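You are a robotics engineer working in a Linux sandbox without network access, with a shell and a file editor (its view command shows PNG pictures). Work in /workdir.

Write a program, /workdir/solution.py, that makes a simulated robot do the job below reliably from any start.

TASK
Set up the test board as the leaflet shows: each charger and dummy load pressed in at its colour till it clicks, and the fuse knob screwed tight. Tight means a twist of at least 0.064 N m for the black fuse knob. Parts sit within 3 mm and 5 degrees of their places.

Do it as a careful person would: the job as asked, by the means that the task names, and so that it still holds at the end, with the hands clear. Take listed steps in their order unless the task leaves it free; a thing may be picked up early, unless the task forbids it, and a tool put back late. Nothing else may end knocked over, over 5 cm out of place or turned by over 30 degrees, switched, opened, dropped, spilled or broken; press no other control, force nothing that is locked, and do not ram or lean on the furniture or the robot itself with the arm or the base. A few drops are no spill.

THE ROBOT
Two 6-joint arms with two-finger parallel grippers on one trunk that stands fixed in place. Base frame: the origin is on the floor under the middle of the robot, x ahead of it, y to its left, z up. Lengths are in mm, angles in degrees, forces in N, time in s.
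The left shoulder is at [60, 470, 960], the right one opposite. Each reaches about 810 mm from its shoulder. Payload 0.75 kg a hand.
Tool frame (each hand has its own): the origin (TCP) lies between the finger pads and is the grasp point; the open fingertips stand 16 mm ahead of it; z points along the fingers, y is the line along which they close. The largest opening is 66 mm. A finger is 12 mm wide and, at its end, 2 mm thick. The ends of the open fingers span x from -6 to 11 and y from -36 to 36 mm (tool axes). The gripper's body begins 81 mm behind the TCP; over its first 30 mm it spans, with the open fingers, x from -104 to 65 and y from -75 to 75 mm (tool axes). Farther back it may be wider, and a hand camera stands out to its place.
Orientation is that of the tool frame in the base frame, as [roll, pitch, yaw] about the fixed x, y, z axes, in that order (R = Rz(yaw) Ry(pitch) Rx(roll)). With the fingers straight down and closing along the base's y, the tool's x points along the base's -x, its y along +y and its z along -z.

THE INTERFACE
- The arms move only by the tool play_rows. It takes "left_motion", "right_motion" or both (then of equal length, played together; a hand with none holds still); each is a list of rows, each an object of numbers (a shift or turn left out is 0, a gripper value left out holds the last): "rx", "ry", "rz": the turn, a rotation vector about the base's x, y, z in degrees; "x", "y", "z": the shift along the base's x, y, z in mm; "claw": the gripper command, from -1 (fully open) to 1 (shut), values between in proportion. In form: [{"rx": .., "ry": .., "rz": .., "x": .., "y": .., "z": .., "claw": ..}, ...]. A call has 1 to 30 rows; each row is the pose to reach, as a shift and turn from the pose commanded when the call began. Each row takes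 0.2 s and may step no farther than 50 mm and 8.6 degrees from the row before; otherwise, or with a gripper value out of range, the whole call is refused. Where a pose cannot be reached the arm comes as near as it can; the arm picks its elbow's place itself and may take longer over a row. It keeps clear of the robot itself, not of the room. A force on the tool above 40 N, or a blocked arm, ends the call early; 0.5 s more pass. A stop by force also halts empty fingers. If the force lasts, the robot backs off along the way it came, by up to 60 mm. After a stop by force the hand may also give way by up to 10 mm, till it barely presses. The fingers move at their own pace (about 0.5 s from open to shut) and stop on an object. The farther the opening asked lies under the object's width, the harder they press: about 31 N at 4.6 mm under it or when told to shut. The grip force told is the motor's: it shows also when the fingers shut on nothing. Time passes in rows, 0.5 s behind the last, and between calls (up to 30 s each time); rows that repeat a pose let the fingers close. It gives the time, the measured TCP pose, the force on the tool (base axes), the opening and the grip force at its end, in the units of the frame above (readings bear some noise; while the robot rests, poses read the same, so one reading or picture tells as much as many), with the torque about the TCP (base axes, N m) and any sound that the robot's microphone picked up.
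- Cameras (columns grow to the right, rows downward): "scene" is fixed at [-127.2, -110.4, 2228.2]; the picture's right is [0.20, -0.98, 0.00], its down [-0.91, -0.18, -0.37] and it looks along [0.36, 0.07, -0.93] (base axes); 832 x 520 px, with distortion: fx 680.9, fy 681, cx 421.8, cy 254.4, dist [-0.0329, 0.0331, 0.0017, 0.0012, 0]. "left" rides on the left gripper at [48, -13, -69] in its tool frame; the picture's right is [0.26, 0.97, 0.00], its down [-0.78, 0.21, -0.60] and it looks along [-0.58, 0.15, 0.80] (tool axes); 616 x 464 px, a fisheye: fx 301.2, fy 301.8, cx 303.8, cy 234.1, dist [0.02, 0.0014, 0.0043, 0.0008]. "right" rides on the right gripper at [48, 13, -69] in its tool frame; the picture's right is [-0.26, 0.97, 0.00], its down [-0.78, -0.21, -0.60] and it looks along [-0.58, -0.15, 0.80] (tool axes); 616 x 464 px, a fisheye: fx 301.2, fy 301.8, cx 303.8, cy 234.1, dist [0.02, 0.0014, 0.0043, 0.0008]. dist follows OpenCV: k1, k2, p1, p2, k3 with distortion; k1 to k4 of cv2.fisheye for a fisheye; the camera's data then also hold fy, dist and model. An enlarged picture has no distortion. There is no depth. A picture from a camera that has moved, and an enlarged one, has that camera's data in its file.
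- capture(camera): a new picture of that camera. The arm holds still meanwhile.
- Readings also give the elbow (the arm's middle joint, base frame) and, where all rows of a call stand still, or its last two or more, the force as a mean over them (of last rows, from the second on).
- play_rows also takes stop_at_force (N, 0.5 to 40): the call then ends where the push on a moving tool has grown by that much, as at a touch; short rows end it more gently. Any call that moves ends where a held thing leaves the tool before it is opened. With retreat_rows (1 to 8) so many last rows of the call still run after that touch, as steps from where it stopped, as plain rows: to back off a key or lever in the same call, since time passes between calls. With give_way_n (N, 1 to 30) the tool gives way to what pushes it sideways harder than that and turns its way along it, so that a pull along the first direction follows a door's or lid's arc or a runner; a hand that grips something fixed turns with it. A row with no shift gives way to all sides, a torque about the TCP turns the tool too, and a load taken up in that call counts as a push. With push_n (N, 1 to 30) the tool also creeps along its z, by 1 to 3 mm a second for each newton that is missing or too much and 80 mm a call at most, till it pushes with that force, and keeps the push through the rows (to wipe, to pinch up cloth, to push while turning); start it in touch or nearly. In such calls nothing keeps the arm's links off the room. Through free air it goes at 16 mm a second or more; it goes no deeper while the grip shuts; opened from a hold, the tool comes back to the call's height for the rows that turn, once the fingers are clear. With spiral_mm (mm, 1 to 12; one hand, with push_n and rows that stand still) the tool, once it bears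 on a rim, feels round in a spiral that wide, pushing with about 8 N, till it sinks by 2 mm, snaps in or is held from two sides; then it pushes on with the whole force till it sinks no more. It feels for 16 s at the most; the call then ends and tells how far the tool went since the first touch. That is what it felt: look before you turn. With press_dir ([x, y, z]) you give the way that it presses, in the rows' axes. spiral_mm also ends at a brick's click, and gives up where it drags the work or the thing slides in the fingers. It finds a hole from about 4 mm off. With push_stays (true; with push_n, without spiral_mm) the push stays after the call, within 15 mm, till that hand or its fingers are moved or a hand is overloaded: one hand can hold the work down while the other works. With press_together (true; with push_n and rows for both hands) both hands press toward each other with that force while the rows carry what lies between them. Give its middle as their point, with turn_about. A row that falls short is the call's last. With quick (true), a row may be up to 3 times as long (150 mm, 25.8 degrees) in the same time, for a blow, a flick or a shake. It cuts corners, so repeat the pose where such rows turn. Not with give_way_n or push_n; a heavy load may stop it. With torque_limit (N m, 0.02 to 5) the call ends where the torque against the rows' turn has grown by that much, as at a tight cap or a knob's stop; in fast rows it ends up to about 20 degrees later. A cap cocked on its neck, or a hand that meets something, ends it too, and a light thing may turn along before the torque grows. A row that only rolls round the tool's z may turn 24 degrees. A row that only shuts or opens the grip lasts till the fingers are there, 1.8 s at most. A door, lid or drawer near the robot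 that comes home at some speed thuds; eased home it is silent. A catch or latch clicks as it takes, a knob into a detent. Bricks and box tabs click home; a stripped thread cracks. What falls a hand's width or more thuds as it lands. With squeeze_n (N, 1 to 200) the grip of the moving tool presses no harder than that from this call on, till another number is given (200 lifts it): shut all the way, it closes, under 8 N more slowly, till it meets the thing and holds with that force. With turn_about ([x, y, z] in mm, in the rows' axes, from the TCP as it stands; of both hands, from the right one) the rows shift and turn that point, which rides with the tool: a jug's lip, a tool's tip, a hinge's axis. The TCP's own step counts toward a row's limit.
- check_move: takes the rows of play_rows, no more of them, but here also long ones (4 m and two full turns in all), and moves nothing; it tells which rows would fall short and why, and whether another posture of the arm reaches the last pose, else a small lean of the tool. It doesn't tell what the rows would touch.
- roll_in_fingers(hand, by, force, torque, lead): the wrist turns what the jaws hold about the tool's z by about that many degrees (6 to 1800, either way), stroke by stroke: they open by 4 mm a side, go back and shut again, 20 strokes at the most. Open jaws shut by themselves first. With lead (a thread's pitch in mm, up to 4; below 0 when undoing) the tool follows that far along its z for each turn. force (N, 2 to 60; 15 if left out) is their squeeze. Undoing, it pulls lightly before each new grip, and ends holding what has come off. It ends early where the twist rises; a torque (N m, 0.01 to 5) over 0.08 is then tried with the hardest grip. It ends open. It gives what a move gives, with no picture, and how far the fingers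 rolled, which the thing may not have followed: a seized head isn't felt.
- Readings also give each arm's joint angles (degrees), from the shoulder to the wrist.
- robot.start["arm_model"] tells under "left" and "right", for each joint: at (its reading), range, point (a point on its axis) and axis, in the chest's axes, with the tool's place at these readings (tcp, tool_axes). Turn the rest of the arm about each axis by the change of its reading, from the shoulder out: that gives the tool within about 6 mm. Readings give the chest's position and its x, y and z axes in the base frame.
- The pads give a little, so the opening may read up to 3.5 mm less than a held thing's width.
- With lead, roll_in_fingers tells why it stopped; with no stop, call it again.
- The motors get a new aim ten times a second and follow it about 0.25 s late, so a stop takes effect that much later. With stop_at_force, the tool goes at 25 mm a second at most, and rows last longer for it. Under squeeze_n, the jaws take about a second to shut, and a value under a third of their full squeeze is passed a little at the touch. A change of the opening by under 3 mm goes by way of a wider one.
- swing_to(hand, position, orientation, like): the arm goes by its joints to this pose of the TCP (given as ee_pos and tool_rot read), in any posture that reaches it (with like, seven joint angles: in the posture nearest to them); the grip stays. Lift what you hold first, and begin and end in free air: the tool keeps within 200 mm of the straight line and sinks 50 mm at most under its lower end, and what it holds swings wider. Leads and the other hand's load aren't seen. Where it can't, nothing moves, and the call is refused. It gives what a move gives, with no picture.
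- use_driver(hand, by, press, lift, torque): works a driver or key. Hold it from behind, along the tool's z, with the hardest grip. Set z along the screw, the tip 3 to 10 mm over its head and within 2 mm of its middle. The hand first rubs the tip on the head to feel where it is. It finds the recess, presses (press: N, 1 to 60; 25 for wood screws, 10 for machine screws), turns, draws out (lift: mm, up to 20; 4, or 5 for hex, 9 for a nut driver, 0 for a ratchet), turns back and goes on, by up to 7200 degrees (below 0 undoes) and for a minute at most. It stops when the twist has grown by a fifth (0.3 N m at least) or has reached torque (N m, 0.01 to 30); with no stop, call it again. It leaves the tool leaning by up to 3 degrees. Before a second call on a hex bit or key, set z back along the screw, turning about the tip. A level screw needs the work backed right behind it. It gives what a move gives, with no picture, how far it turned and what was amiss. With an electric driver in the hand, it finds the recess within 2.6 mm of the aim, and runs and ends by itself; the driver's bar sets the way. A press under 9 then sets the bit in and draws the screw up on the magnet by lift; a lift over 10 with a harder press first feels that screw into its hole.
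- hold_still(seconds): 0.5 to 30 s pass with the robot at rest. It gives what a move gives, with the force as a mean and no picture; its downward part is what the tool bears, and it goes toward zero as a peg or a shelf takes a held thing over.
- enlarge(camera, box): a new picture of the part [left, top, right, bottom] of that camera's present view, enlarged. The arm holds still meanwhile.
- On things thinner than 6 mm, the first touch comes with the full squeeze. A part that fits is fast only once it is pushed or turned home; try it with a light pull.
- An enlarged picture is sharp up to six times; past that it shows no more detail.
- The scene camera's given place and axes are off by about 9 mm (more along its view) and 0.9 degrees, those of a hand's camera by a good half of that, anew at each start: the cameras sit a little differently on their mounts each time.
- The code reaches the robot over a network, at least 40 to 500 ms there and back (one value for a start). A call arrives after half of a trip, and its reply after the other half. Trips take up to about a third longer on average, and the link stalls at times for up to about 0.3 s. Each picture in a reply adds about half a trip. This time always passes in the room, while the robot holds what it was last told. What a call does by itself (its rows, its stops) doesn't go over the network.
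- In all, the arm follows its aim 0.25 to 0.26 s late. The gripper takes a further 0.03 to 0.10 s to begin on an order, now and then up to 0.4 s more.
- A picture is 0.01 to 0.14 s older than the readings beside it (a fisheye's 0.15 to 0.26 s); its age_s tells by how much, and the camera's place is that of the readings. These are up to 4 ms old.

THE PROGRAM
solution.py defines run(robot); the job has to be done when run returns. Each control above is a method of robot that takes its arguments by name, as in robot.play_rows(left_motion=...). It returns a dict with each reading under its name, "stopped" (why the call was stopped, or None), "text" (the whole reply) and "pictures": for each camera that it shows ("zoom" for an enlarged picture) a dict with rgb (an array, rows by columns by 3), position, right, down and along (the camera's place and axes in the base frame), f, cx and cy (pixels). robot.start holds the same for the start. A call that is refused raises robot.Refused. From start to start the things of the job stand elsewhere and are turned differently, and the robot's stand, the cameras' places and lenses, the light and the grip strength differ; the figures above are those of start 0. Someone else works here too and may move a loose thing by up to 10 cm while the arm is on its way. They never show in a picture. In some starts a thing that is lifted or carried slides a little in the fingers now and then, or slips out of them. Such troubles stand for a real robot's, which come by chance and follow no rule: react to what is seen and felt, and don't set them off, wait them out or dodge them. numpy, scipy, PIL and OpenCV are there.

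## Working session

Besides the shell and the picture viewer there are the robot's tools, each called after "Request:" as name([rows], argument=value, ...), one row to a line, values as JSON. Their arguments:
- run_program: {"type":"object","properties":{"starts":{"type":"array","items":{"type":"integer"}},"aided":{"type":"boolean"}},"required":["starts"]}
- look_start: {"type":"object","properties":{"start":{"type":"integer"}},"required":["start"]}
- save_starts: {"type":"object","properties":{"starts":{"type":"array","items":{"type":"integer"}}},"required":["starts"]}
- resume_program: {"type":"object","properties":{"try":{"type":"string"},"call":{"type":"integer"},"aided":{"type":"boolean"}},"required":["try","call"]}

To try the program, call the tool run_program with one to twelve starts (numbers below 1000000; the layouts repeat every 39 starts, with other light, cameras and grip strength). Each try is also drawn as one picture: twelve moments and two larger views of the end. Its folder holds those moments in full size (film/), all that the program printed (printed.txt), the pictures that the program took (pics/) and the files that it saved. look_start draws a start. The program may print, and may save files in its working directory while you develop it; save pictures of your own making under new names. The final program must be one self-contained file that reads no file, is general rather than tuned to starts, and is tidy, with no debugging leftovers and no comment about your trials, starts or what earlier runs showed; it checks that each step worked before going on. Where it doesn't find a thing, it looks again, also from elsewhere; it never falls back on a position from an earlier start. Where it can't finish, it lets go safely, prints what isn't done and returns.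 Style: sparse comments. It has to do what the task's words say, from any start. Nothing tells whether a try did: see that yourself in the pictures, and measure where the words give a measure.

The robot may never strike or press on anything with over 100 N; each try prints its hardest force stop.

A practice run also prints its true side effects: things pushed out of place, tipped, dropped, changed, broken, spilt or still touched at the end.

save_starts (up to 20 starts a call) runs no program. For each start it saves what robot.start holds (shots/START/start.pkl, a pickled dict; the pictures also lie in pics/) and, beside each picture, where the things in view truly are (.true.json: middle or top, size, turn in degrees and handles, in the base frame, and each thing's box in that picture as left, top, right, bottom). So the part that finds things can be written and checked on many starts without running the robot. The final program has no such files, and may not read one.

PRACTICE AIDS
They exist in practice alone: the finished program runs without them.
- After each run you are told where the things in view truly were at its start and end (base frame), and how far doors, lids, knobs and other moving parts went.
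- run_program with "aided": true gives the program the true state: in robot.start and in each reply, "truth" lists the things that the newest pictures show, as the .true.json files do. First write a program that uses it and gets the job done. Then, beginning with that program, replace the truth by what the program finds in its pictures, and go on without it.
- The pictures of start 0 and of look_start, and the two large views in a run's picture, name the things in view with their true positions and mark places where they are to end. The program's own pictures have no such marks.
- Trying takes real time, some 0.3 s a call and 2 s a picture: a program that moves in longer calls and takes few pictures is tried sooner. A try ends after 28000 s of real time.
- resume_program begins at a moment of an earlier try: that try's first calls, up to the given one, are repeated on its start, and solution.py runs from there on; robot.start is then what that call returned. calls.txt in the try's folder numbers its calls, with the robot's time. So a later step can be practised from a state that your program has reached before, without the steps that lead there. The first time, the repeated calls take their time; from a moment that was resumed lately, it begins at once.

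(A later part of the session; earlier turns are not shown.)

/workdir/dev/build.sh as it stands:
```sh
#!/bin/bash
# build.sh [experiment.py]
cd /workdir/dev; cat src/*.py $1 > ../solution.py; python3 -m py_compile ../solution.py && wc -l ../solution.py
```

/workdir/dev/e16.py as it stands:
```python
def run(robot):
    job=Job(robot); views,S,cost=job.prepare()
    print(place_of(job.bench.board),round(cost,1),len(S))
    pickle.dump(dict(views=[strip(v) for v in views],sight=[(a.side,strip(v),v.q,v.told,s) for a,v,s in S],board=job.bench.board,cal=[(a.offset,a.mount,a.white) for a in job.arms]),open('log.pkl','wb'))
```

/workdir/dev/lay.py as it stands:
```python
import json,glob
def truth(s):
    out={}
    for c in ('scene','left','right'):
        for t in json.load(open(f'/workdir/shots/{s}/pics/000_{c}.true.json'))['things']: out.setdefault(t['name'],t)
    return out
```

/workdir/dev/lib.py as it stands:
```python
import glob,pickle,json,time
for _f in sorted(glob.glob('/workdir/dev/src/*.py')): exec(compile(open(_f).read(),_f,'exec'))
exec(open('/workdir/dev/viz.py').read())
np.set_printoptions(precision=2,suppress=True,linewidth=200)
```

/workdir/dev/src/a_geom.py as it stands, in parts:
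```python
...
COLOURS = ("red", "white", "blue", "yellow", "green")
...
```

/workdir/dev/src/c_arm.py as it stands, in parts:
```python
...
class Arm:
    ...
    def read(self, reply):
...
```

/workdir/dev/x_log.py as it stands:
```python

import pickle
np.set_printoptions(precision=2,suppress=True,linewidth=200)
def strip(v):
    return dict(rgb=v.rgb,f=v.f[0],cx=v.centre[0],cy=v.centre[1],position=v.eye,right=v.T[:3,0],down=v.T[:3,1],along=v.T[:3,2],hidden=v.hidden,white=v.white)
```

```bash
cd /workdir/dev; cat x_common.py; cat mock.py; cat t29.py
```

```text
import pickle
np.set_printoptions(precision=2,suppress=True,linewidth=200)
def park_q(arm):
    return arm.joints(pose(shoulder(arm.side) + (190, 0, 40), tool_axes(0)))
def goq(arm,q,**k):
    n=int(np.abs(q-arm.q).max()/7)+2
    s=arm.follow(np.linspace(arm.q,q,n)[1:],**k)
    if s: print('STOP',s)
def viewpoints(arm,target,distance,n,rng):
    yaw=heading(target-shoulder(arm.side))+rng.uniform(-70,70,n)
    R=tool_axes(yaw,rng.uniform(0,40,n),rng.uniform(-110,110,n))
    T=np.tile(np.eye(4),(n,1,1)); T[:,:3,:3]=R
    aim=unit(Z+1.2*arm.camera[:3,2])
    T[:,:3,3]=target-np.einsum('nij,nj->ni',R,arm.camera[:3,3]+aim*rng.uniform(*distance,n)[:,None])
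    return T
def startup(robot,n=4):
    arms=[Arm(robot,s) for s in SIDES]
    for a in arms:
        a.anchor(); print('anchor',a.command-a.q); goq(a,park_q(a))
    whole=View(robot.start['pictures']['scene'])
    v=View(robot.enlarge(camera='scene',box=zoom_box(whole,corners((250,-250,795),(850,350,795)),100))['pictures']['zoom'])
    f=search_board(v,sigma=(40,40,15,1.5,1.5,10)); place=place_of(f.T); print('scene',place,f.T[2,3],f.share,f.count)
    rng=np.random.default_rng(0); S=[]
    for a in arms:
        B=board_pose(place)
        T=viewpoints(a,B[:3,3],(230,330),3000,rng)
        T=T[a.reaches(T,6)&(T[:,2,3]>940)&(T[:,0,3]<600)]; Q=a.joints(T); print(len(T))
        chosen=[np.argmax(norm(Q-Q.mean(0)))]
        while len(chosen)<n: chosen.append(np.argmax(np.min([norm(Q-Q[c]) for c in chosen],0)))
        for c in sorted(chosen,key=lambda c:Q[c,5]):
            goq(a,Q[c]); v=a.look(apply(B,BOARD_BOX*1.2)); f=search_board(v,place,sigma=(30,30,15,5,5,5))
            print(a.side,Q[c],a.q-Q[c],place_of(f.T),f.T[2,3],round(f.share,2),f.count)
            if f.share>.75: S.append((a,v,inv(v.T)@f.T)); a.white=white_of(v,f.T); print(a.white,guess_white(v.rgb))
        goq(a,park_q(a))
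    place,cost=calibrate(arms,S,place); print('place',place,cost)
    for a in arms: print(a.offset,a.mount[:3,3],rotvec(a.mount[:3,:3]))
    return arms,place
def strip(v):
    return dict(rgb=v.rgb,f=v.f[0],cx=v.centre[0],cy=v.centre[1],position=v.eye,right=v.T[:3,0],down=v.T[:3,1],along=v.T[:3,2])

def true_pose(robot,name,dz):
    t=[o for o in robot.start['truth'] if o['name']==name][0]
    return flat_pose(t['centre'][0],t['centre'][1],dz,t['yaw'])
def grasp(c,theta,flip,h):
    z=rot(c*theta)@-Z; y=c*flip; R=np.array([np.cross(y,z),y,z]).T
    return inv(pose(Z*h-R@PAD,R))
def best(arm,Ts):
    q=arm.joints(np.array(Ts)); m=np.minimum(q-JOINT_LOW,JOINT_HIGH-q).min(1)-np.abs(q[:,5])*.01; print('joints',q[m.argmax()]); return int(m.argmax())
def pick(a,P,T,G,w,log,stem):
    g=G[best(a,[T@inv(g) for g in G])]; A=T@inv(g); pre=shifted(A,Z*50)
    goq(a,a.joints(shifted(pre,Z*70)),width=w); a.move(pre)
    v=a.look(apply(T,corners(P.kind.low-15,P.kind.high+15))); f=max([fit_part(v,P,t,stem,sigma=(5,5,3,2,2,5)) for t in (T,align(v,P,[T],15)[0][1])],key=Fit.merit); print('seen',f.T[:3,3],f.share,f.count)
    log.append(('pick',P.name,strip(v),a.tool,f.T))
    A=f.T@inv(g); a.move(shifted(A,Z*25),10); print(a.settle(shifted(A,Z*25),within=(1,3))); a.move(shifted(A,Z*1.5),6); print(a.tool[:3,3]-A[:3,3],a.settle(A))
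    held=inv(a.tool)@f.T; a.grip(0); print('width',a.width); a.move(shifted(a.tool,Z*30),6); a.move(shifted(a.tool,Z*70))
    return held
def inhand(a,P,held,v,log):
    f,sc=fit_held(v,P,a.tool,held); H=inv(a.tool)@f.T
    print('held',H[:3,3],'moved',H[:3,3]-held[:3,3],rotvec(H[:3,:3]@held[:3,:3].T),f.share,f.count,sc); log.append(('held',P.name,strip(v),a.tool,f.T)); return H
def insert(a,P,held,S,refit,log,fmax=26):
    Ss=[S,S@pose(R=rot(Z*180))]; k=best(a,[s@inv(held) for s in Ss]); S=Ss[k]; K=P.kind
    up=lambda d:shifted(S,Z*(K.stem+d))@inv(held)
    goq(a,a.joints(up(80))); a.move(up(25)); v=a.look(np.vstack([apply(a.tool@held,K.hull),apply(S,corners((-45,-45,0),(45,45,0)))]))
    held=inhand(a,P,held,v,log); v.hide(apply(a.tool@held,K.body),4); S2=refit(a,v)@(pose(R=rot(Z*180*k))); print('seat moved',S2[:3,3]-S[:3,3]); S=S2
    def say(tag):
        e=inv(S)@a.tool@held; print(tag,apply(e,K.tip)-K.tip,rotvec(e[:3,:3]),'F',a.force,'lag',a.command-a.q-a.lead(a.q),a.reply['stopped'],a.sounds,a.width,a.reply['time_s']); a.sounds=[]
        log.append(('f',a.side,a.q,a.command,a.force,a.torque))
    glide=jacobian(a.side,a.q+a.offset,S[:3,3])[:3,1]; rate=-glide[2]; glide=glide/glide[2]
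    H=shifted(up(0),glide*3.5); a.move(shifted(H,Z*4),6); say('near'); print(a.settle(H,apply(held,K.tip),(.5,1.5),1.3,12,glide)); say('above')
    h=apply(a.tool@held,K.tip)[2]-S[2,3]
    a.go([a.q+np.eye(6)[1]*(h+3)/rate*t for t in (.3,.6,1)],learn=False); say('in')
    a.go(a.straight(shifted(a.tool,Z*(S[2,3]-(a.tool@held)[2,3])),3),learn=False); say('down'); base=a.command.copy(); pt=apply(S,K.middle)
    for f in range(4,fmax,3):
        s=a.play([base+a.strain(-Z*f,pt)]*3); t=a.reply['text']; say(f)
        if s or 'heard' in t: break
    a.play([a.q+a.lead(a.q)]*3); say('eased')
    a.grip(a.width+10); say('open'); a.move(shifted(a.tool,Z*45),10); a.move(shifted(a.tool,Z*50))
    return S
exec(open('/workdir/dev/lay.py').read())
PAINT=dict(bench=(150,98,22),block=(150,125,100),grey=(60,75,95),white=(170,190,212),red=(170,30,36),green=(20,130,55),blue=(20,60,200),yellow=(170,155,22),black=(24,28,33),metal=(190,200,210),fin=(120,90,30),wall=(100,115,135))
def layout(s):
    t=truth(s); out={}
    for k in range(s,1000,39):
        if k!=s and glob.glob(f'/workdir/shots/{k}'): t={**truth(k),**t}
    b=t['test board']; out['board']=board_pose((*b['centre'][:2],b['yaw']))
    L=[t[c+' dummy load'] for c in COLOURS]; yaw=L[0]['yaw']; g,y=np.array(t['green dummy load']['centre']),np.array(t['yellow dummy load']['centre'])
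    out['blocks']=[flat_pose(*((g+y)/2)[:2],776,yaw)]
    cb=t['charger block']; out['blocks'].append(flat_pose(*cb['centre'][:2],776,cb['yaw']))
    sh=np.array(t['charger block']['centre'][:2])
    out['roll']=flat_pose(*t['packing tape roll']['centre'][:2],798,0) if 'packing tape roll' in t else None
    out['parts']={}
    for n,o in t.items():
        K=CHARGER if n.endswith(' charger') else LOAD if 'dummy' in n else KNOB if 'knob' in n else None
        if K is None: continue
        R=rot(Z*o['yaw']); c=np.array(o['centre'],float)
        if o['tilt']:
            R=R@(rot(Y*o['tilt']) if abs(c[2]-768)<1.5 and K is CHARGER else rot(X*o['tilt']*(1 if o['tilt']!=90 or (s+len(n))%2 else -1)))
        out['parts'][n.split()[0]+' '+K.name]=[K,n.split()[0],pose(c-R@(Z*(K.height-K.stem)/2),R)]
    return out
def ground_of(s,W):
    import os; f=f'/workdir/dev/cache_g{s}.npy'
    if os.path.exists(f): return np.load(f)
    st=pickle.load(open(f'/workdir/shots/{s}/start.pkl','rb')); v=View(st['pictures']['scene']); B=W['board']
    fit=fit_board(v,B,True,sigma=(40,40,10,.7,.7,10))
    if fit.share>.6 and gap(fit.T,B)[0]<45: v.T=B@inv(fit.T)@v.T
    m=v.material('bench').astype(np.uint8)
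    for P in [apply(B,BOARD_BOX)]+[apply(T,BLOCK_BOX) for T in W['blocks']]+[apply(T,K.hull) for K,c,T in W['parts'].values()]: m|=cv2.dilate(v.mask(P),disc(4))
    g=sample(m,v.project(GRID))>0; x,y=GRID[...,0],GRID[...,1]
    g=cv2.morphologyEx(g.astype(np.uint8),cv2.MORPH_CLOSE,disc(3))>0
    left=W['blocks'][1][1,3]; ys=GRID[0,:,1][g[(x[:,0]>260)&(x[:,0]<700)].mean(0)>.25]; lo=max(ys.min(),-660); hi=min(max(ys.max(),600),lo+1200)
    front=250 if W['blocks'][1][0,3]>590 else 200
    back=np.array([GRID[np.nonzero(g[:,j])[0].max(),0,0] if g[:,j].any() else 0 for j in range(g.shape[1])]); back=np.maximum(ndimage.median_filter(back,15),610)
    g=(x>front)&(x<back)&(y>lo)&(y<hi); np.save(f,g); return g
class Refused(Exception): pass
class Mock:
    Refused=Refused
    def __init__(s,lay,seed=0,events=()):
        s.rng=np.random.default_rng(seed+lay); s.W=layout(lay); s.ground=ground_of(lay,s.W); s.lay=lay
        st=pickle.load(open(f'/workdir/shots/{lay}/start.pkl','rb')); s.start=st; s.q={}; s.cmd={}; s.w={}; s.off={}; s.cam={}; s.hold={}; s.time=0; s.calls=0; s.pics=0; s.snapped=set(); s.turn=0; s.hits=[]; s.events=dict(events); s.squeeze=200; s.carried=0
        for side in SIDES:
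            R=Rotation.from_euler('xyz',st[side+'_tool_rot'],degrees=True).as_matrix(); T=pose(st[side+'_ee_pos'],R)
            s.q[side]=inverse(side,T); s.cmd[side]=s.q[side].copy(); s.w[side]=66.; s.hold[side]=None
            s.off[side]=s.rng.normal(size=6)*(1.5,.2,.2,2,2,2); s.cam[side]=(inv(T)@View(st['pictures'][side]).T,pose(s.rng.normal(size=3)*3,rot(s.rng.normal(size=3)*.2)))
        s.heard=[]; s.twist=0
    def tool(s,side): return forward(side,s.q[side]+s.off[side])
    def reply(s,stopped=None):
        s.calls+=1; r=dict(stopped=stopped,time_s=s.time,text=('heard: '+' '.join(s.heard)) if s.heard else '',pictures={}); s.heard=[]
        for side in SIDES:
            T=forward(side,s.q[side]); r[side+'_ee_pos']=T[:3,3].round(1).tolist(); r[side+'_tool_rot']=Rotation.from_matrix(T[:3,:3]).as_euler('xyz',degrees=True).round(1).tolist()
            r[side+'_ft_force']=[0,0,0]; r[side+'_ft_torque']=[0,0,s.twist]; r[side+'_gripper_width']=s.w[side]-(1 if s.hold[side] else 0); r[side+'_grip_force']=0
        return r
    def swing_to(s,hand,position,orientation,like=None):
        s.cmd[hand]=s.q[hand].copy(); return s.reply()
    def hold_still(s,seconds): return s.reply()
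    def seat(s,name):
        K,c,T=s.W['parts'][name]; B=s.W['board']
        return B@pose(FUSE if K is KNOB else SOCKETS[c]+Z*44*(K is LOAD))
    def check(s,side):
        pts=apply(s.tool(side),np.vstack([(FINGER_POINTS+Y*s.w[side]/2)*(1,k,1) for k in(1,-1)]+[BODY_POINTS*(.94,.94,1)])); h=s.hold[side]
        if h: K,c,T=s.W['parts'][h[0]]; pts=np.vstack([pts,apply(T,shell(K.low+1.5,K.high-1.5,9))])
        if pts[:,2].min()<750: s.hits.append('table')
        if (~s.ground[cells(pts)]&(pts[:,0]>600)&(pts[:,2]<1000)).any(): s.hits.append('clutter')
        things=[(n,T,K.low*(.75 if K is KNOB else 1),K.high*((.75,.75,1) if K is KNOB else 1)) for n,(K,c,T) in s.W['parts'].items() if not h or n!=h[0]]+[('block',T,*BLOCK_BOX[[0,-1]]) for T in s.W['blocks']]
        if s.w[side]>3 or h: things.append(('board',s.W['board'],*BOARD_BOX[[0,-1]]))
        for n,T,lo,hi in things:
            p=apply(inv(T),pts)
            if np.all((p>lo+.7)&(p<hi-.7),1).any(): s.hits.append(n)
    def drop(s,side,scatter=0):
        name=s.hold[side][0]; s.hold[side]=None; K,c,T=s.W['parts'][name]
        if scatter:
            for _ in range(500):
                p=T[:2,3]+s.rng.normal(size=2)*(scatter+_); t=Bench(); t.board,t.blocks,t.roll=s.W['board'],s.W['blocks'],s.W['roll']
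                for P in t.parts: P.T=s.W['parts'][P.name][2] if P.name!=name else None
                t.bare=s.ground
                if Relief(t.heights(),(44,)).room(pose((*p,755)),np.zeros((1,3))): break
            R=rot(Z*s.rng.uniform(0,360))@rot(X*90); s.W['parts'][name][2]=pose(np.r_[p,750+K.half[1]]-R@K.middle,R)
        elif gap(T,s.seat(name))[0]>8: s.W['parts'][name][2]=shifted(T,Z*(750-apply(T,K.hull)[:,2].min()))
    def step(s,side,cmd,claw):
        old=s.q[side]; s.cmd[side]=cmd; out=norm((chain(side,cmd)[1]-shoulder(side))[:2])/400-1
        aim=cmd+np.array([0,.68*out+.5,.3,0,0,0]); f=FRICTION*(1,1+.6*out,1,1,1,1); q=np.clip(old,aim-f,aim+f); q=q+(q!=old)*s.rng.normal(size=6)*.03
        s.q[side]=q; h=s.hold[side]
        if h:
            K,c,T0=s.W['parts'][h[0]]; T=s.tool(side)@h[1]; S=s.seat(h[0]); e=inv(S)@T; inside=K.stem-(inv(S)@T0)[2,3]>2 and norm((inv(S)@T0)[:2,3])<3
            if K is KNOB and inside and abs(q[5]-old[5])>2:
                s.turn+=q[5]-old[5]; s.twist=.25 if s.turn>735 else .1; s.turn=min(s.turn,736); s.W['parts'][h[0]][2]=shifted(S,Z*4*(1-s.turn/736)); h[1]=inv(s.tool(side))@s.W['parts'][h[0]][2]
            else:
                if norm(e[:2,3])<20 and e[2,3]<K.stem:
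                    ok=inside or norm(apply(e,K.tip)[:2])<1.4; floor=(4*(1-s.turn/736) if K is KNOB else 0) if ok else K.stem
                    if ok and e[2,3]<-6 and K is not KNOB and h[0] not in s.snapped: s.snapped.add(h[0]); s.heard.append('snap')
                    if ok: yaw=heading(e[:3,0]); T=S@flat_pose(0,0,max(e[2,3],floor),yaw if K is KNOB else 180*round(yaw/180))
                    else: T=shifted(T,Z*(floor-e[2,3]))
                    s.q[side]=inverse(side,T@inv(h[1]))-s.off[side]
                s.W['parts'][h[0]][2]=T; s.carried+=1
                if s.events.get(s.carried)=='slip': s.drop(side,40); return 'the held thing has left the hand'
                if s.events.get(s.carried)=='slide': h[1]=turned(shifted(h[1],Z*2),Y*12,PAD)
        if claw is not None:
            w=(1-claw)/2*66
            if h and w>s.w[side]+1: s.drop(side)
            elif h: w=s.w[side]
            elif w<s.w[side]:
                for n,(K,c,T) in s.W['parts'].items():
                    H=inv(s.tool(side))@T; p=apply(inv(H),PAD); k=np.abs(H[1,:3]).argmax()
                    if np.all((p>K.low-1)&(p<K.high+1)) and w<2*K.half[min(k,1)]:
                        w=2*K.half[min(k,1)]; y=unit(H[1,:3]*(1,1,0)) @ H[:3,:3].T if K is KNOB else H[:3,k]*np.sign(H[1,k]); H=turned(H,turn_onto(y,Y),PAD); H[1,3]-=apply(H,K.middle)[1]; s.hold[side]=[n,H]
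            s.w[side]=w
        s.check(side)
    def play_rows(s,left_motion=None,right_motion=None,**o):
        M={k:m for k,m in (('left',left_motion),('right',right_motion)) if m}; T0={k:forward(k,s.cmd[k]) for k in M}; s.twist=0
        for i in range(len(left_motion or right_motion)):
            s.time+=.2
            for k,m in M.items():
                r=m[i]; T=pose(T0[k][:3,3]+(r['x'],r['y'],r['z']),rot([r['rx'],r['ry'],r['rz']])@T0[k][:3,:3]); d,a=gap(T,forward(k,s.cmd[k]))
                if d>50 or a>8.6 or len(m)>30: raise Refused('row too long')
                stop=s.step(k,inverse(k,T),r.get('claw'))
                if stop: return s.reply(stop)
        s.time+=.8; return s.reply()
    def enlarge(s,camera,box):
        s.pics+=1; lens=s.start['pictures'][camera]; l,t,r,b=box; k=min(616/(r-l),464/(b-t)); size=np.round(np.array([r-l,b-t])*k).astype(int)
        d=(np.array([l+r,t+b])/2-(lens['cx'],lens['cy']))/lens['f']; R=rot(np.degrees(np.r_[-d[1],d[0],0]))
        told=s.cam[camera][0]@pose(R=R); f=size[0]/2/np.tan((r-l)/2/lens['f'])
        def pic(T,rgb,m=1): return dict(rgb=rgb,f=f*m,cx=size[0]*m/2-.5,cy=size[1]*m/2-.5,position=T[:3,3],right=T[:3,0],down=T[:3,1],along=T[:3,2])
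        v=View(pic(s.tool(camera)@s.cam[camera][1]@told,np.zeros((size[1]*2,size[0]*2,3),np.uint8),2)); im=s.render(v,camera)
        im=cv2.resize(im,tuple(size),interpolation=cv2.INTER_AREA); im=np.clip(cv2.GaussianBlur(im,(0,0),.6)+s.rng.normal(size=im.shape)*1.5,0,255).astype(np.uint8)
        out=s.reply(); out['pictures']['zoom']=pic(forward(camera,s.q[camera])@told,im); s.last=im; return out
    def render(s,v,side):
        u=np.stack(np.meshgrid(np.arange(0,v.size[0],2),np.arange(0,v.size[1],2)),-1); rays=np.dstack([(u-v.centre)/v.f,np.ones(u.shape[:2])])@v.T[:3,:3].T
        p=v.eye+rays*((750-v.eye[2])/np.minimum(rays[...,2:],-1e-3)); im=np.where(s.ground[cells(p)][...,None],PAINT['bench'],PAINT['wall']).astype(np.uint8); im=cv2.resize(im,tuple(v.size))
        def poly(P,c,k=1):
            P=P[(P-v.eye)@v.T[:3,2]>3]
            if len(P)>2: cv2.fillConvexPoly(im,np.round(v.outline(P)*8).astype(np.int32),tuple(float(a*k) for a in PAINT[c]),shift=3)
        def box(T,lo,hi,c):
            C=corners(lo,hi); e=apply(inv(T),v.eye)
            for k in range(3):
                for b,sg in ((lo,-1),(hi,1)):
                    if (e[k]-b[k])*sg>0: poly(apply(T,C[C[:,k]==b[k]]),c,.72+.28*T[2,k]*sg+.08*T[0,k]*sg)
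        def rod(T,foot,r,l,c):
            A=[apply(T,circle(np.array(foot)+Z*z,r,28)[:,:3]) for z in(0,l)]; poly(np.vstack(A),c,.7); e=apply(inv(T),v.eye)[2]-foot[2]
            if e>l or e<0: poly(A[int(e>l)],c)
        flat=lambda T,c,h,col:poly(apply(T,corners(c-(*h,0),c+(*h,0))),col); dot=lambda T,c,r,col:poly(apply(T,circle(c,r,20)[:,:3]),col)
        def board(B):
            box(B,*BOARD_BOX[[0,-1]],'grey'); dot(B,FUSE,15.8,'black')
            for c,k in SOCKETS.items(): flat(B,k-.11*Y,(24.26,20.3),'white'); flat(B,k-36.13*Y,(24.49,7.5),c); dot(B,k-9.5*X,3.15,'black'); dot(B,k+9.5*X,3.15,'black')
        def part(K,c,T):
            e=apply(inv(T),v.eye); z=T[2,3]; sunk=T[2,2]>.95 and apply(T,K.tip)[2]<775 and z>772 or T[2,2]>.95 and gap(T,s.seat(c+' '+K.name))[0]<5
            def stem():
                if sunk: return
                if K is CHARGER: [rod(T,X*x+K.tip,2,19,'metal') for x in(-9.5,9.5)]
                elif K is LOAD: box(T,*K.stem_box[[0,-1]],'metal')
                else: rod(T,K.tip,2.5,11,'metal'); rod(T,-8*Z,5,8,'fin')
            if e[2]>0: stem()
            if K is KNOB: rod(T,Z*0,13,18,c)
            elif K is CHARGER:
                box(T,K.low,K.high,c)
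                if e[2]>44: flat(T,Z*44,(6.6,3.3),'grey')
            else:
                L=[(0,12,c),(34,38,c)]+[(z-.7,z+.7,'fin') for z in range(15,32,4)]; box(T,np.array([-9,-5,12.]),np.array([9,5,34.]),'black')
                for a,b,col in sorted(L,key=lambda l:-abs(l[0]-e[2])): box(T,np.r_[-K.half,a],np.r_[K.half,b],col)
            if e[2]<=0: stem()
        items=[(0,lambda T=T:box(T,*BLOCK_BOX[[0,-1]],'block'),apply(T,BLOCK_BOX),T,BLOCK_BOX) for T in s.W['blocks']]+[(0,lambda:board(s.W['board']),None,s.W['board'],BOARD_BOX)]
        if s.W['roll'] is not None: R=s.W['roll']; items.append((0,lambda:(rod(R,-48*Z,60,48,'yellow'),dot(R,Z*0,38,'wall'),dot(R,-Z*20,25,'bench')),None,R,corners((-45,-45,-48),(45,45,0))))
        ps=sorted(s.W['parts'].values(),key=lambda p:-norm(apply(p[2],p[0].middle)-v.eye)); under=lambda p:any(behind_box(apply(inv(T),v.eye),apply(inv(T)@p[2],p[0].body*(.9,.9,.8)+Z*3),*b[[0,-1]]).any() for _,_,_,T,b in items)
        for p in ps:
            if under(p): part(*p)
        for it in items: it[1]()
        for p in ps:
            if not under(p): part(*p)
        for k in(1,-1): poly(apply(s.tool(side),(FINGER_POINTS+Y*s.w[side]/2)*(1,k,1)),'black',1.3)
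        return im
exec(open('lib.py').read()); exec(open('mock.py').read())
r=Mock(2); t=time.time(); job=Job(r); views,S,cost=job.prepare(); print(time.time()-t,r.calls,r.pics,set(r.hits),cost,len(S),place_of(job.bench.board),place_of(r.W['board']))
for a in job.arms: print(a.offset-r.off[a.side])
sheet([v.rgb[...,::-1]//(1+v.hidden[...,None]) for v in views+[s[1] for s in S]],4,size=(400,301))
```

View /workdir/start0/pics/000_scene.png

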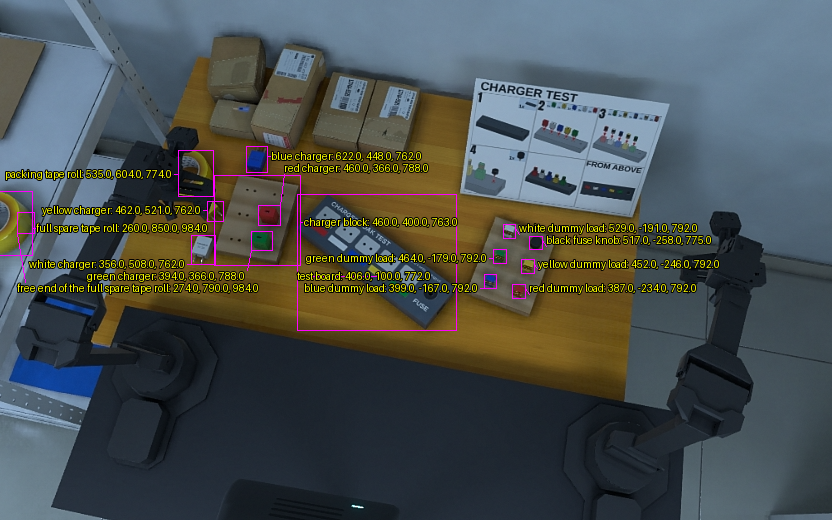

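```bash
cd /workdir/dev; ./build.sh "x_log.py e16.py"; python3 - <<'E'
exec(open('lib.py').read()); exec(open('lay.py').read())
for s in range(39):
    t=truth(s); b=t['test board']; cb=t.get('charger block',{}); k=t.get('black fuse knob',{})
    g=np.array(t['green dummy load']['centre']); 
    print(s,'B',np.round(b['centre'][:2]).astype(int),int(b['yaw']),'CB',np.round(cb['centre'][:2]).astype(int),'L',np.round(g[:2]).astype(int),'K',np.round(k.get('centre',[0,0,0])).astype(int),k.get('tilt'),'|',' '.join(f"{c[0]}{int(t[c+' charger']['centre'][0])},{int(t[c+' charger']['centre'][1])},{int(t[c+' charger']['centre'][2])-750}/{t[c+' charger']['tilt']}" for c in COLOURS if c+' charger' in t))
E
```

```text
1052 ../solution.py
0 B [406 100] -117 CB [460 400] L [ 464 -179] K [ 517 -258  775] 0 | r460,366,38/0 w356,508,12/90 b622,448,12/90 y462,521,12/90 g394,366,38/0
1 B [552  -7] -12 CB [560 300] L [ 512 -250] K [ 694 -370  768] 0 | r560,266,38/0 w494,334,38/0 b619,180,12/90 y576,427,12/90 g529,190,12/90
2 B [405  38] -131 CB [460 350] L [ 420 -240] K [ 565 -347  769] 0 | r460,316,38/0 w394,384,38/0 b582,329,22/56 y442,491,12/90 g394,316,38/0
3 B [524  17] 157 CB [560 300] L [ 502 -311] K [ 703 -240  769] 0 | r560,266,38/0 w478,405,12/90 b711,217,12/90 y562,401,12/90 g395,222,12/90
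4 B [618  36] 16 CB [601 343] L [ 553 -256] K [ 705 -369  769] 0 | r601,309,38/0 w579,455,12/90 b712,218,12/90 y600,377,38/0 g535,307,38/0
5 B [511  68] -173 CB [510 350] L [ 472 -209] K [ 653 -290  769] 0 | r514,220,18/90 w419,497,12/90 b633,229,12/90 y561,460,12/90 g446,236,12/90
6 B [534 -16] -160 CB [560 300] L [ 590 -242] K [ 612 -334  775] 0 | r560,266,38/0 w500,402,12/90 b710,305,12/90 y560,334,38/0 g494,266,38/0
7 B [470 137] -1 CB [506 416] L [ 488 -193] K [ 538 -274  775] 0 | r508,382,38/0 w449,513,12/90 b605,279,12/90 y504,450,38/0 g442,379,38/0
8 B [414  79] -28 CB [460 400] L [ 411 -168] K [ 586 -128  769] 0 | r459,267,12/90 w394,434,38/0 b601,363,12/90 y374,541,12/90 g394,366,38/0
9 B [469  61] 152 CB [510 350] L [ 479 -242] K [ 632 -192  769] 0 | r510,316,38/0 w444,384,38/0 b593,212,12/90 y473,482,12/90 g422,252,12/90
10 B [520 -13] -84 CB [560 300] L [ 555 -275] K [ 695 -356  769] 0 | r560,266,38/0 w423,453,12/90 b635,175,12/90 y560,334,38/0 g494,266,38/0
11 B [518  -5] -78 CB [510 300] L [ 495 -288] K [ 621 -283  769] 0 | r510,266,38/0 w469,463,12/90 b676,326,12/90 y525,409,12/90 g444,266,38/0
12 B [460  79] -174 CB [510 350] L [ 481 -236] K [ 635 -170  769] 0 | r510,316,38/0 w444,384,38/0 b601,223,12/90 y510,384,38/0 g355,234,12/90
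13 B [473  -2] -70 CB [510 300] L [ 497 -312] K [ 650 -318  768] 0 | r510,266,38/0 w433,394,12/90 b639,307,12/90 y474,471,12/90 g444,266,38/0
14 B [566  -2] 68 CB [560 300] L [ 470 -303] K [ 686 -346  769] 0 | r560,266,38/0 w404,279,12/90 b719,276,12/90 y481,435,12/90 g494,266,38/0
15 B [547  21] 25 CB [560 300] L [ 552 -315] K [ 729 -360  763] 90 | r540,148,12/90 w494,451,12/90 b707,241,12/90 y658,403,12/90 g494,266,38/0
16 B [522  20] -176 CB [510 350] L [ 493 -210] K [ 651 -224  769] 0 | r513,230,12/90 w354,395,12/90 b657,291,12/90 y510,384,38/0 g444,316,38/0
17 B [504 -15] -144 CB [560 300] L [ 501 -287] K [ 681 -203  769] 0 | r560,266,38/0 w463,462,12/90 b574,200,12/90 y572,424,12/90 g494,266,38/0
18 B [518 -14] 32 CB [552 277] L [ 503 -251] K [ 682 -250  768] 0 | r548,243,38/0 w501,443,12/90 b712,241,12/90 y555,311,38/0 g482,250,38/0
19 B [448  23] 178 CB [448 370] L [ 447 -224] K [ 602 -225  769] 0 | r444,239,12/90 w382,404,38/0 b622,170,12/90 y448,404,38/0 g367,182,12/90
20 B [512   1] 12 CB [560 300] L [ 527 -315] K [ 702 -252  769] 0 | r560,266,38/0 w505,440,12/90 b627,186,12/90 y599,424,12/90 g494,266,38/0
21 B [568  98] 164 CB [560 300] L [ 544 -291] K [ 711 -283  763] 90 | r560,266,38/0 w387,404,12/90 b626,266,38/0 y498,453,12/90 g494,266,38/0
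22 B [449  91] -175 CB [502 307] L [ 487 -221] K [ 629 -253  768] 0 | r499,273,38/0 w440,347,38/0 b660,222,12/90 y505,341,38/0 g433,279,38/0
23 B [521  22] 28 CB [560 300] L [ 545 -260] K [ 636 -284  775] 0 | r560,266,38/0 w392,288,12/90 b618,184,12/90 y515,469,12/90 g474,198,12/90
24 B [445 -26] -143 CB [495 330] L [ 477 -289] K [ 569 -314  775] 0 | r547,196,12/90 w429,365,38/0 b674,292,12/90 y495,364,38/0 g454,194,12/90
25 B [459 -42] -149 CB [494 324] L [ 494 -317] K [ 628 -358  769] 0 | r465,193,12/90 w434,369,38/0 b550,186,12/90 y499,358,38/0 g423,301,38/0
26 B [595  68] 50 CB [610 350] L [ 589 -244] K [ 748 -274  769] 0 | r610,316,38/0 w455,385,12/90 b763,301,12/90 y541,461,12/90 g544,316,38/0
27 B [494  92] 147 CB [508 335] L [ 471 -247] K [ 553 -294  775] 0 | r509,301,38/0 w365,430,12/90 b694,294,18/90 y473,485,12/90 g443,300,38/0
28 B [569  16] -144 CB [559 297] L [ 545 -221] K [ 618 -283  775] 0 | r558,263,38/0 w486,454,12/90 b624,261,38/0 y527,398,12/90 g492,264,38/0
29 B [503  34] -136 CB [510 300] L [ 501 -267] K [ 541 -352  775] 0 | r510,266,38/0 w423,423,12/90 b607,417,12/90 y499,420,12/90 g444,266,38/0
30 B [523  -5] -87 CB [547 297] L [ 494 -306] K [ 682 -324  769] 0 | r547,263,38/0 w497,408,12/90 b706,264,12/90 y517,456,12/90 g481,262,38/0
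31 B [475  58] 177 CB [482 358] L [ 452 -241] K [ 636 -281  769] 0 | r533,215,12/90 w446,487,12/90 b657,269,12/90 y480,392,38/0 g423,233,12/90
32 B [434  -1] 37 CB [460 350] L [ 450 -238] K [ 595 -245  769] 0 | r433,226,12/90 w291,313,12/90 b536,195,12/90 y460,384,38/0 g346,215,12/90
33 B [519   2] -174 CB [554 282] L [ 525 -246] K [ 693 -341  769] 0 | r556,248,38/0 w486,313,38/0 b729,275,12/90 y541,432,12/90 g490,245,38/0
34 B [503 -28] 173 CB [556 318] L [ 533 -273] K [ 624 -298  775] 0 | r588,181,12/90 w493,358,38/0 b712,159,12/90 y559,352,38/0 g480,182,12/90
35 B [406  -8] 145 CB [460 300] L [ 444 -292] K [ 577 -297  769] 0 | r460,266,38/0 w418,444,12/90 b554,205,31/0 y460,334,38/0 g394,266,38/0
36 B [464 -50] 148 CB [492 309] L [ 483 -316] K [ 630 -242  768] 0 | r496,172,12/90 w426,342,38/0 b608,149,12/90 y492,343,38/0 g416,152,12/90
37 B [461  92] 164 CB [493 320] L [ 444 -255] K [ 640 -178  769] 0 | r485,287,38/0 w437,369,38/0 b549,271,38/0 y433,451,12/90 g421,303,38/0
38 B [502  77] 159 CB [560 300] L [ 523 -289] K [ 710 -252  763] 90 | r560,266,38/0 w494,424,12/90 b716,309,12/90 y570,398,12/90 g494,266,38/0
```

Request:
run_program(starts=[41,44,43,54])

```text
start 41: the program ran to its end; ended at 131 s after 36 calls; force stops 0; side effects: none; picture: runs/022_start41/film.png
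truly, at the start (base frame, mm): test board middle [405.0, 38.0, 772.0], turned -131.0 degrees; red charger middle [460.0, 316.0, 788.0], turned -90.0 degrees; red dummy load middle [352.0, -306.0, 792.0], turned -92.0 degrees; white charger middle [394.0, 384.0, 788.0], turned -90.0 degrees; white dummy load middle [486.0, -243.0, 792.0], turned -92.0 degrees; blue charger middle [583.0, 329.0, 772.0], turned -115.0 degrees; blue dummy load middle [354.0, -238.0, 792.0], turned -92.0 degrees; yellow charger middle [442.0, 491.0, 762.0], turned 8.0 degrees; yellow dummy load middle [417.0, -308.0, 792.0], turned -92.0 degrees; green charger middle [394.0, 316.0, 788.0], turned -90.0 degrees; green dummy load middle [420.0, -240.0, 792.0], turned -92.0 degrees; black fuse knob middle [565.0, -347.0, 769.0], turned 133.0 degrees; load block middle [419.0, -274.0, 763.0], turned -92.0 degrees; charger block middle [460.0, 350.0, 763.0], turned -90.0 degrees; packing tape roll middle [550.0, 503.0, 774.0], turned -88.0 degrees
truly, at the end (base frame, mm): test board middle [405.0, 38.0, 772.0], turned -131.0 degrees; red charger middle [460.0, 316.0, 788.0], turned -90.0 degrees; red dummy load middle [352.0, -306.0, 792.0], turned -92.0 degrees; white charger middle [394.0, 384.0, 788.0], turned -90.0 degrees; white dummy load middle [486.0, -243.0, 792.0], turned -92.0 degrees; blue charger middle [583.0, 329.0, 772.0], turned -115.0 degrees; blue dummy load middle [354.0, -238.0, 792.0], turned -92.0 degrees; yellow charger middle [442.0, 491.0, 762.0], turned 8.0 degrees; yellow dummy load middle [417.0, -308.0, 792.0], turned -92.0 degrees; green charger middle [394.0, 316.0, 788.0], turned -90.0 degrees; green dummy load middle [420.0, -240.0, 792.0], turned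 -92.0 degrees; black fuse knob middle [565.0, -347.0, 769.0], turned 133.0 degrees; charger block middle [460.0, 350.0, 763.0], turned -90.0 degrees; packing tape roll middle [550.0, 503.0, 774.0], turned -88.0 degrees; load block middle [419.0, -274.0, 763.0], turned -92.0 degrees; flat adapter box lid middle [787.0, 216.0, 798.0], turned to -0.0 degrees (shut 0.0, open 170.0)
truly, parts that move: free end of the full spare tape roll turns from -10 (shut) to 178 (open) degrees: 0 at the start, 0 to 0 on the way, 0 at the end; flat adapter box lid turns from 0 (shut) to 170 (open) degrees: -0 at the start, -0 to -0 on the way, -0 at the end
[ 408.81   35.59 -130.59] 19.9 7

start 44: the program ran to its end; ended at 103 s after 31 calls; force stops 0; side effects: none; picture: runs/022_start44/film.png
truly, at the start (base frame, mm): test board middle [511.0, 68.0, 772.0], turned -173.0 degrees; red charger middle [514.0, 220.0, 768.0], turned 62.0 degrees; red dummy load middle [422.0, -290.0, 792.0], turned -77.0 degrees; white charger middle [419.0, 497.0, 762.0], turned 0.0 degrees; white dummy load middle [536.0, -194.0, 792.0], turned -77.0 degrees; blue charger middle [633.0, 229.0, 762.0], turned -128.0 degrees; blue dummy load middle [407.0, -224.0, 792.0], turned -77.0 degrees; yellow charger middle [561.0, 460.0, 762.0], turned 172.0 degrees; yellow dummy load middle [487.0, -275.0, 792.0], turned -77.0 degrees; green charger middle [446.0, 236.0, 762.0], turned -6.0 degrees; green dummy load middle [472.0, -209.0, 792.0], turned -77.0 degrees; black fuse knob middle [653.0, -290.0, 769.0], turned -142.0 degrees; charger block middle [510.0, 350.0, 763.0], turned -90.0 degrees; load block middle [479.0, -242.0, 763.0], turned -77.0 degrees; free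 end of the full spare tape roll middle [324.0, 739.0, 984.0], turned to 0.0 degrees (shut -10.0, open 178.0); packing tape roll middle [630.0, 546.0, 774.0], turned -100.0 degrees
truly, at the end (base frame, mm): test board middle [511.0, 68.0, 772.0], turned -173.0 degrees; red charger middle [514.0, 220.0, 768.0], turned 62.0 degrees; red dummy load middle [422.0, -290.0, 792.0], turned -77.0 degrees; white charger middle [419.0, 497.0, 762.0], turned 0.0 degrees; white dummy load middle [536.0, -194.0, 792.0], turned -77.0 degrees; blue charger middle [633.0, 229.0, 762.0], turned -128.0 degrees; blue dummy load middle [407.0, -224.0, 792.0], turned -77.0 degrees; yellow charger middle [561.0, 460.0, 762.0], turned 172.0 degrees; yellow dummy load middle [487.0, -275.0, 792.0], turned -77.0 degrees; green charger middle [446.0, 236.0, 762.0], turned -6.0 degrees; green dummy load middle [472.0, -209.0, 792.0], turned -77.0 degrees; black fuse knob middle [653.0, -290.0, 769.0], turned -142.0 degrees; charger block middle [510.0, 350.0, 763.0], turned -90.0 degrees; flat adapter box lid middle [837.0, 216.0, 798.0], turned to -0.0 degrees (shut 0.0, open 170.0); gashed adapter box lid middle [836.0, 99.0, 798.0], turned to -0.0 degrees (shut 0.0, open 170.0); flat adapter box middle [837.0, 212.0, 774.0], turned -92.0 degrees
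truly, parts that move: free end of the full spare tape roll turns from -10 (shut) to 178 (open) degrees: 0 at the start, 0 to 0 on the way, 0 at the end; gashed adapter box lid turns from 0 (shut) to 170 (open) degrees: -0 at the start, -0 to -0 on the way, -0 at the end; flat adapter box lid turns from 0 (shut) to 170 (open) degrees: -0 at the start, -0 to -0 on the way, -0 at the end
[ 513.02   64.57 -173.03] 14.0 8

start 43: the program ran to its end; ended at 111 s after 34 calls; force stops 0; side effects: none; picture: runs/022_start43/film.png
truly, at the start (base frame, mm): test board middle [618.0, 36.0, 772.0], turned 16.0 degrees; red charger middle [601.0, 309.0, 788.0], turned -89.0 degrees; red dummy load middle [481.0, -318.0, 792.0], turned -95.0 degrees; white charger middle [579.0, 455.0, 762.0], turned 85.0 degrees; white dummy load middle [619.0, -262.0, 792.0], turned -95.0 degrees; blue charger middle [712.0, 218.0, 762.0], turned 169.0 degrees; blue dummy load middle [487.0, -250.0, 792.0], turned -95.0 degrees; yellow charger middle [600.0, 377.0, 788.0], turned -89.0 degrees; yellow dummy load middle [547.0, -324.0, 792.0], turned -95.0 degrees; green charger middle [535.0, 307.0, 788.0], turned -89.0 degrees; green dummy load middle [553.0, -256.0, 792.0], turned -95.0 degrees; black fuse knob middle [705.0, -369.0, 769.0], turned 167.0 degrees; load block middle [550.0, -290.0, 763.0], turned -95.0 degrees; charger block middle [601.0, 343.0, 763.0], turned -89.0 degrees
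truly, at the end (base frame, mm): test board middle [618.0, 36.0, 772.0], turned 16.0 degrees; red charger middle [601.0, 309.0, 788.0], turned -89.0 degrees; red dummy load middle [481.0, -318.0, 792.0], turned -95.0 degrees; white charger middle [579.0, 455.0, 762.0], turned 85.0 degrees; white dummy load middle [619.0, -262.0, 792.0], turned -95.0 degrees; blue charger middle [712.0, 218.0, 762.0], turned 169.0 degrees; blue dummy load middle [487.0, -250.0, 792.0], turned -95.0 degrees; yellow charger middle [600.0, 377.0, 788.0], turned -89.0 degrees; yellow dummy load middle [547.0, -324.0, 792.0], turned -95.0 degrees; green charger middle [535.0, 307.0, 788.0], turned -89.0 degrees; green dummy load middle [553.0, -256.0, 792.0], turned -95.0 degrees; black fuse knob middle [705.0, -369.0, 769.0], turned 167.0 degrees; charger block middle [601.0, 343.0, 763.0], turned -89.0 degrees
truly, parts that move: free end of the full spare tape roll turns from -10 (shut) to 178 (open) degrees: 0 at the start, 0 to 0 on the way, 0 at the end
[619.05  28.02  15.16] 22.5 8

start 54: the program crashed; ended at 22 s after 9 calls; force stops 0; side effects: none; picture: runs/022_start54/film.png
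truly, at the start (base frame, mm): test board middle [547.0, 21.0, 772.0], turned 25.0 degrees; red charger middle [540.0, 148.0, 762.0], turned 135.0 degrees; red dummy load middle [478.0, -374.0, 792.0], turned -98.0 degrees; white charger middle [494.0, 451.0, 762.0], turned -89.0 degrees; white dummy load middle [618.0, -324.0, 792.0], turned -98.0 degrees; blue charger middle [707.0, 241.0, 762.0], turned 120.0 degrees; blue dummy load middle [487.0, -306.0, 792.0], turned -98.0 degrees; yellow charger middle [658.0, 403.0, 762.0], turned -100.0 degrees; yellow dummy load middle [544.0, -382.0, 792.0], turned -98.0 degrees; green charger middle [494.0, 266.0, 788.0], turned -90.0 degrees; green dummy load middle [552.0, -315.0, 792.0], turned -98.0 degrees; black fuse knob middle [729.0, -360.0, 763.0], turned 65.0 degrees; charger block middle [560.0, 300.0, 763.0], turned -90.0 degrees; load block middle [548.0, -349.0, 763.0], turned -98.0 degrees; free end of the full spare tape roll middle [374.0, 689.0, 984.0], turned to 0.0 degrees (shut -10.0, open 178.0); packing tape roll middle [644.0, 509.0, 774.0], turned -96.0 degrees
truly, at the end (base frame, mm): test board middle [547.0, 21.0, 772.0], turned 25.0 degrees; red charger middle [540.0, 148.0, 762.0], turned 135.0 degrees; red dummy load middle [478.0, -374.0, 792.0], turned -98.0 degrees; white charger middle [494.0, 451.0, 762.0], turned -89.0 degrees; white dummy load middle [618.0, -324.0, 792.0], turned -98.0 degrees; blue charger middle [707.0, 241.0, 762.0], turned 120.0 degrees; blue dummy load middle [487.0, -306.0, 792.0], turned -98.0 degrees; yellow charger middle [658.0, 403.0, 762.0], turned -100.0 degrees; yellow dummy load middle [544.0, -382.0, 792.0], turned -98.0 degrees; green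 charger middle [494.0, 266.0, 788.0], turned -90.0 degrees; green dummy load middle [552.0, -315.0, 792.0], turned -98.0 degrees; black fuse knob middle [729.0, -360.0, 763.0], turned 65.0 degrees; twelve volt two amp adapter box lid middle [150.0, 764.0, 1008.0], turned to -0.0 degrees (shut 0.0, open 170.0); free end of the full spare tape roll middle [374.0, 689.0, 984.0], turned to 0.0 degrees (shut -10.0, open 178.0); twelve volt two amp adapter box middle [150.0, 760.0, 984.0], turned -87.0 degrees
truly, parts that move: free end of the full spare tape roll turns from -10 (shut) to 178 (open) degrees: 0 at the start, 0 to 0 on the way, 0 at the end; twelve volt two amp adapter box lid turns from 0 (shut) to 170 (open) degrees: -0 at the start, -0 to -0 on the way, -0 at the end
Traceback (most recent call last):
  File "solution.py", line 1050, in run
    job=Job(robot); views,S,cost=job.prepare()
                                 ~~~~~~~~~~~^^
  File "solution.py", line 1031, in prepare
    views += self.overviews(arm)
             ~~~~~~~~~~~~~~^^^^^
  File "solution.py", line 1007, in overviews
    return [self.overlook(arm, patch((*centre, TABLE), 240), (430, 560), 1075) for centre in OVERVIEWS[arm.side]]
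            ~~~~~~~~~~~~~^^^^^^^^^^^^^^^^^^^^^^^^^^^^^^^^^^^^^^^^^^^^^^^^^^^^^
  File "solution.py", line 1003, in overlook
    self.travel(arm, arm.joints(T[best]), OPEN if arm.part is None else None)
    ~~~~~~~~~~~^^^^^^^^^^^^^^^^^^^^^^^^^^^^^^^^^^^^^^^^^^^^^^^^^^^^^^^^^^^^^^
  File "solution.py", line 969, in travel
    self.park(other)
    ~~~~~~~~~^^^^^^^
  File "solution.py", line 983, in park
    self.travel(arm, parked(arm.side))
    ~~~~~~~~~~~^^^^^^^^^^^^^^^^^^^^^^^
  File "solution.py", line 980, in travel
    arm.go(path, width=width)
    ~~~~~~^^^^^^^^^^^^^^^^^^^
  File "solution.py", line 481, in go
    raise Trouble("the arm was stopped: " + self.reply["stopped"])
<run_path>.Trouble: the arm was stopped: stopped in row 5 (left hand): the arm was blocked (upper arm on something outside); the commanded pose is now the measured one
```

View /workdir/runs/022_start54/film.png

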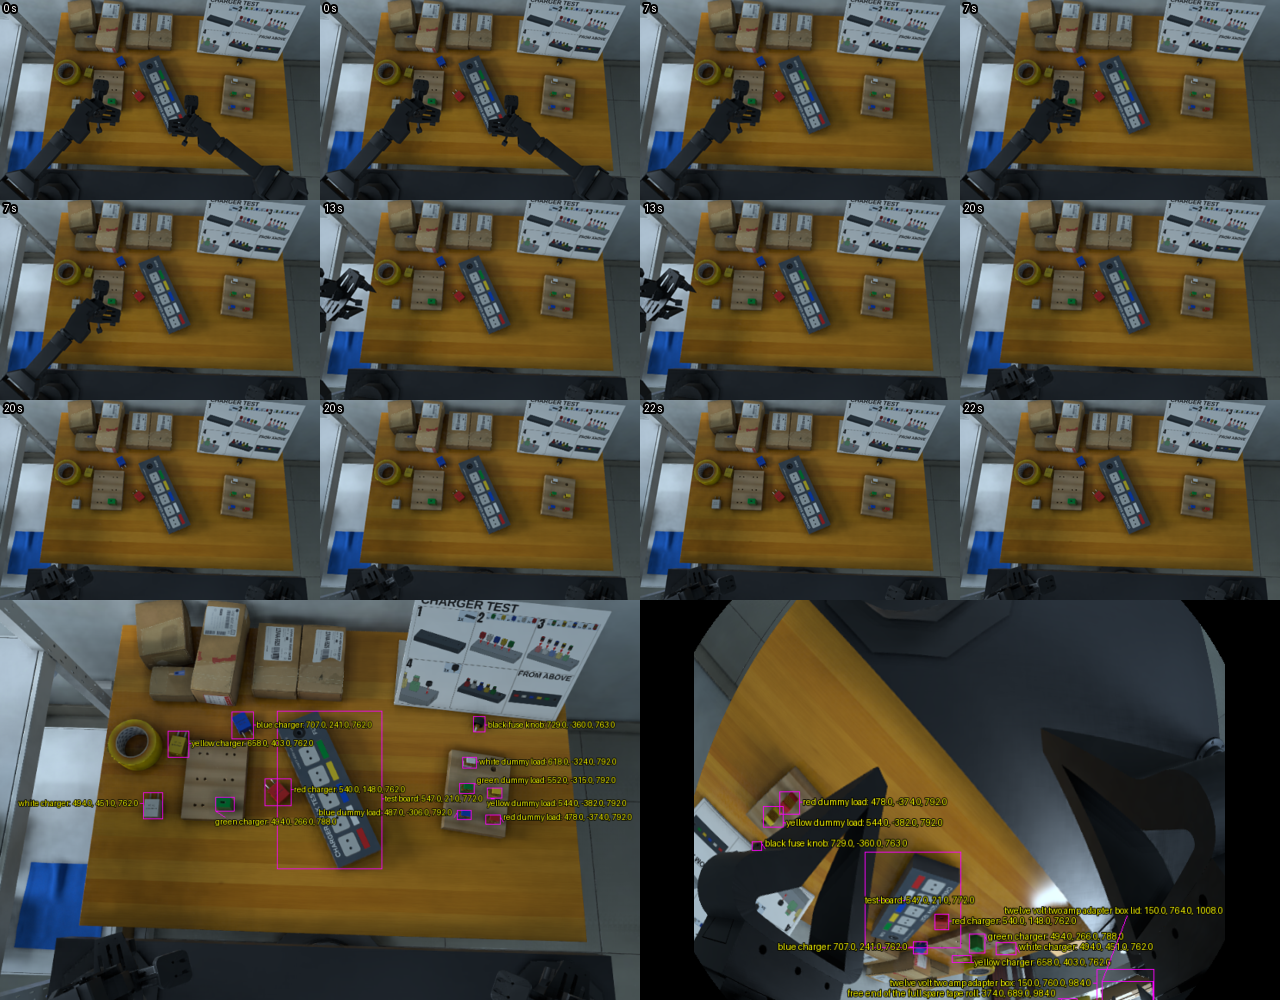

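```bash
cd /workdir; cat runs/022_start54/calls.txt | cut -c1-300; ls runs/022_start54 runs/022_start54/*/
```

```text
1 0.9 s swing_to
2 1.8 s swing_to
3 6.8 s play_rows
4 9.3 s play_rows
5 9.5 s enlarge
6 12.6 s play_rows
7 12.8 s enlarge
8 20.1 s play_rows
9 22.1 s play_rows
runs/022_start54:
calls.txt
film
film.png
pics
printed.txt
solution.py

runs/022_start54/film/:
00_0s.png
01_0s.png
02_7s.png
03_7s.png
04_7s.png
05_13s.png
06_13s.png
07_20s.png
08_20s.png
09_20s.png
10_22s.png
11_22s.png

runs/022_start54/pics/:
000_left.json
000_left.png
000_right.json
000_right.png
000_scene.json
000_scene.png
006_zoom.json
006_zoom.png
009_zoom.json
009_zoom.png
```

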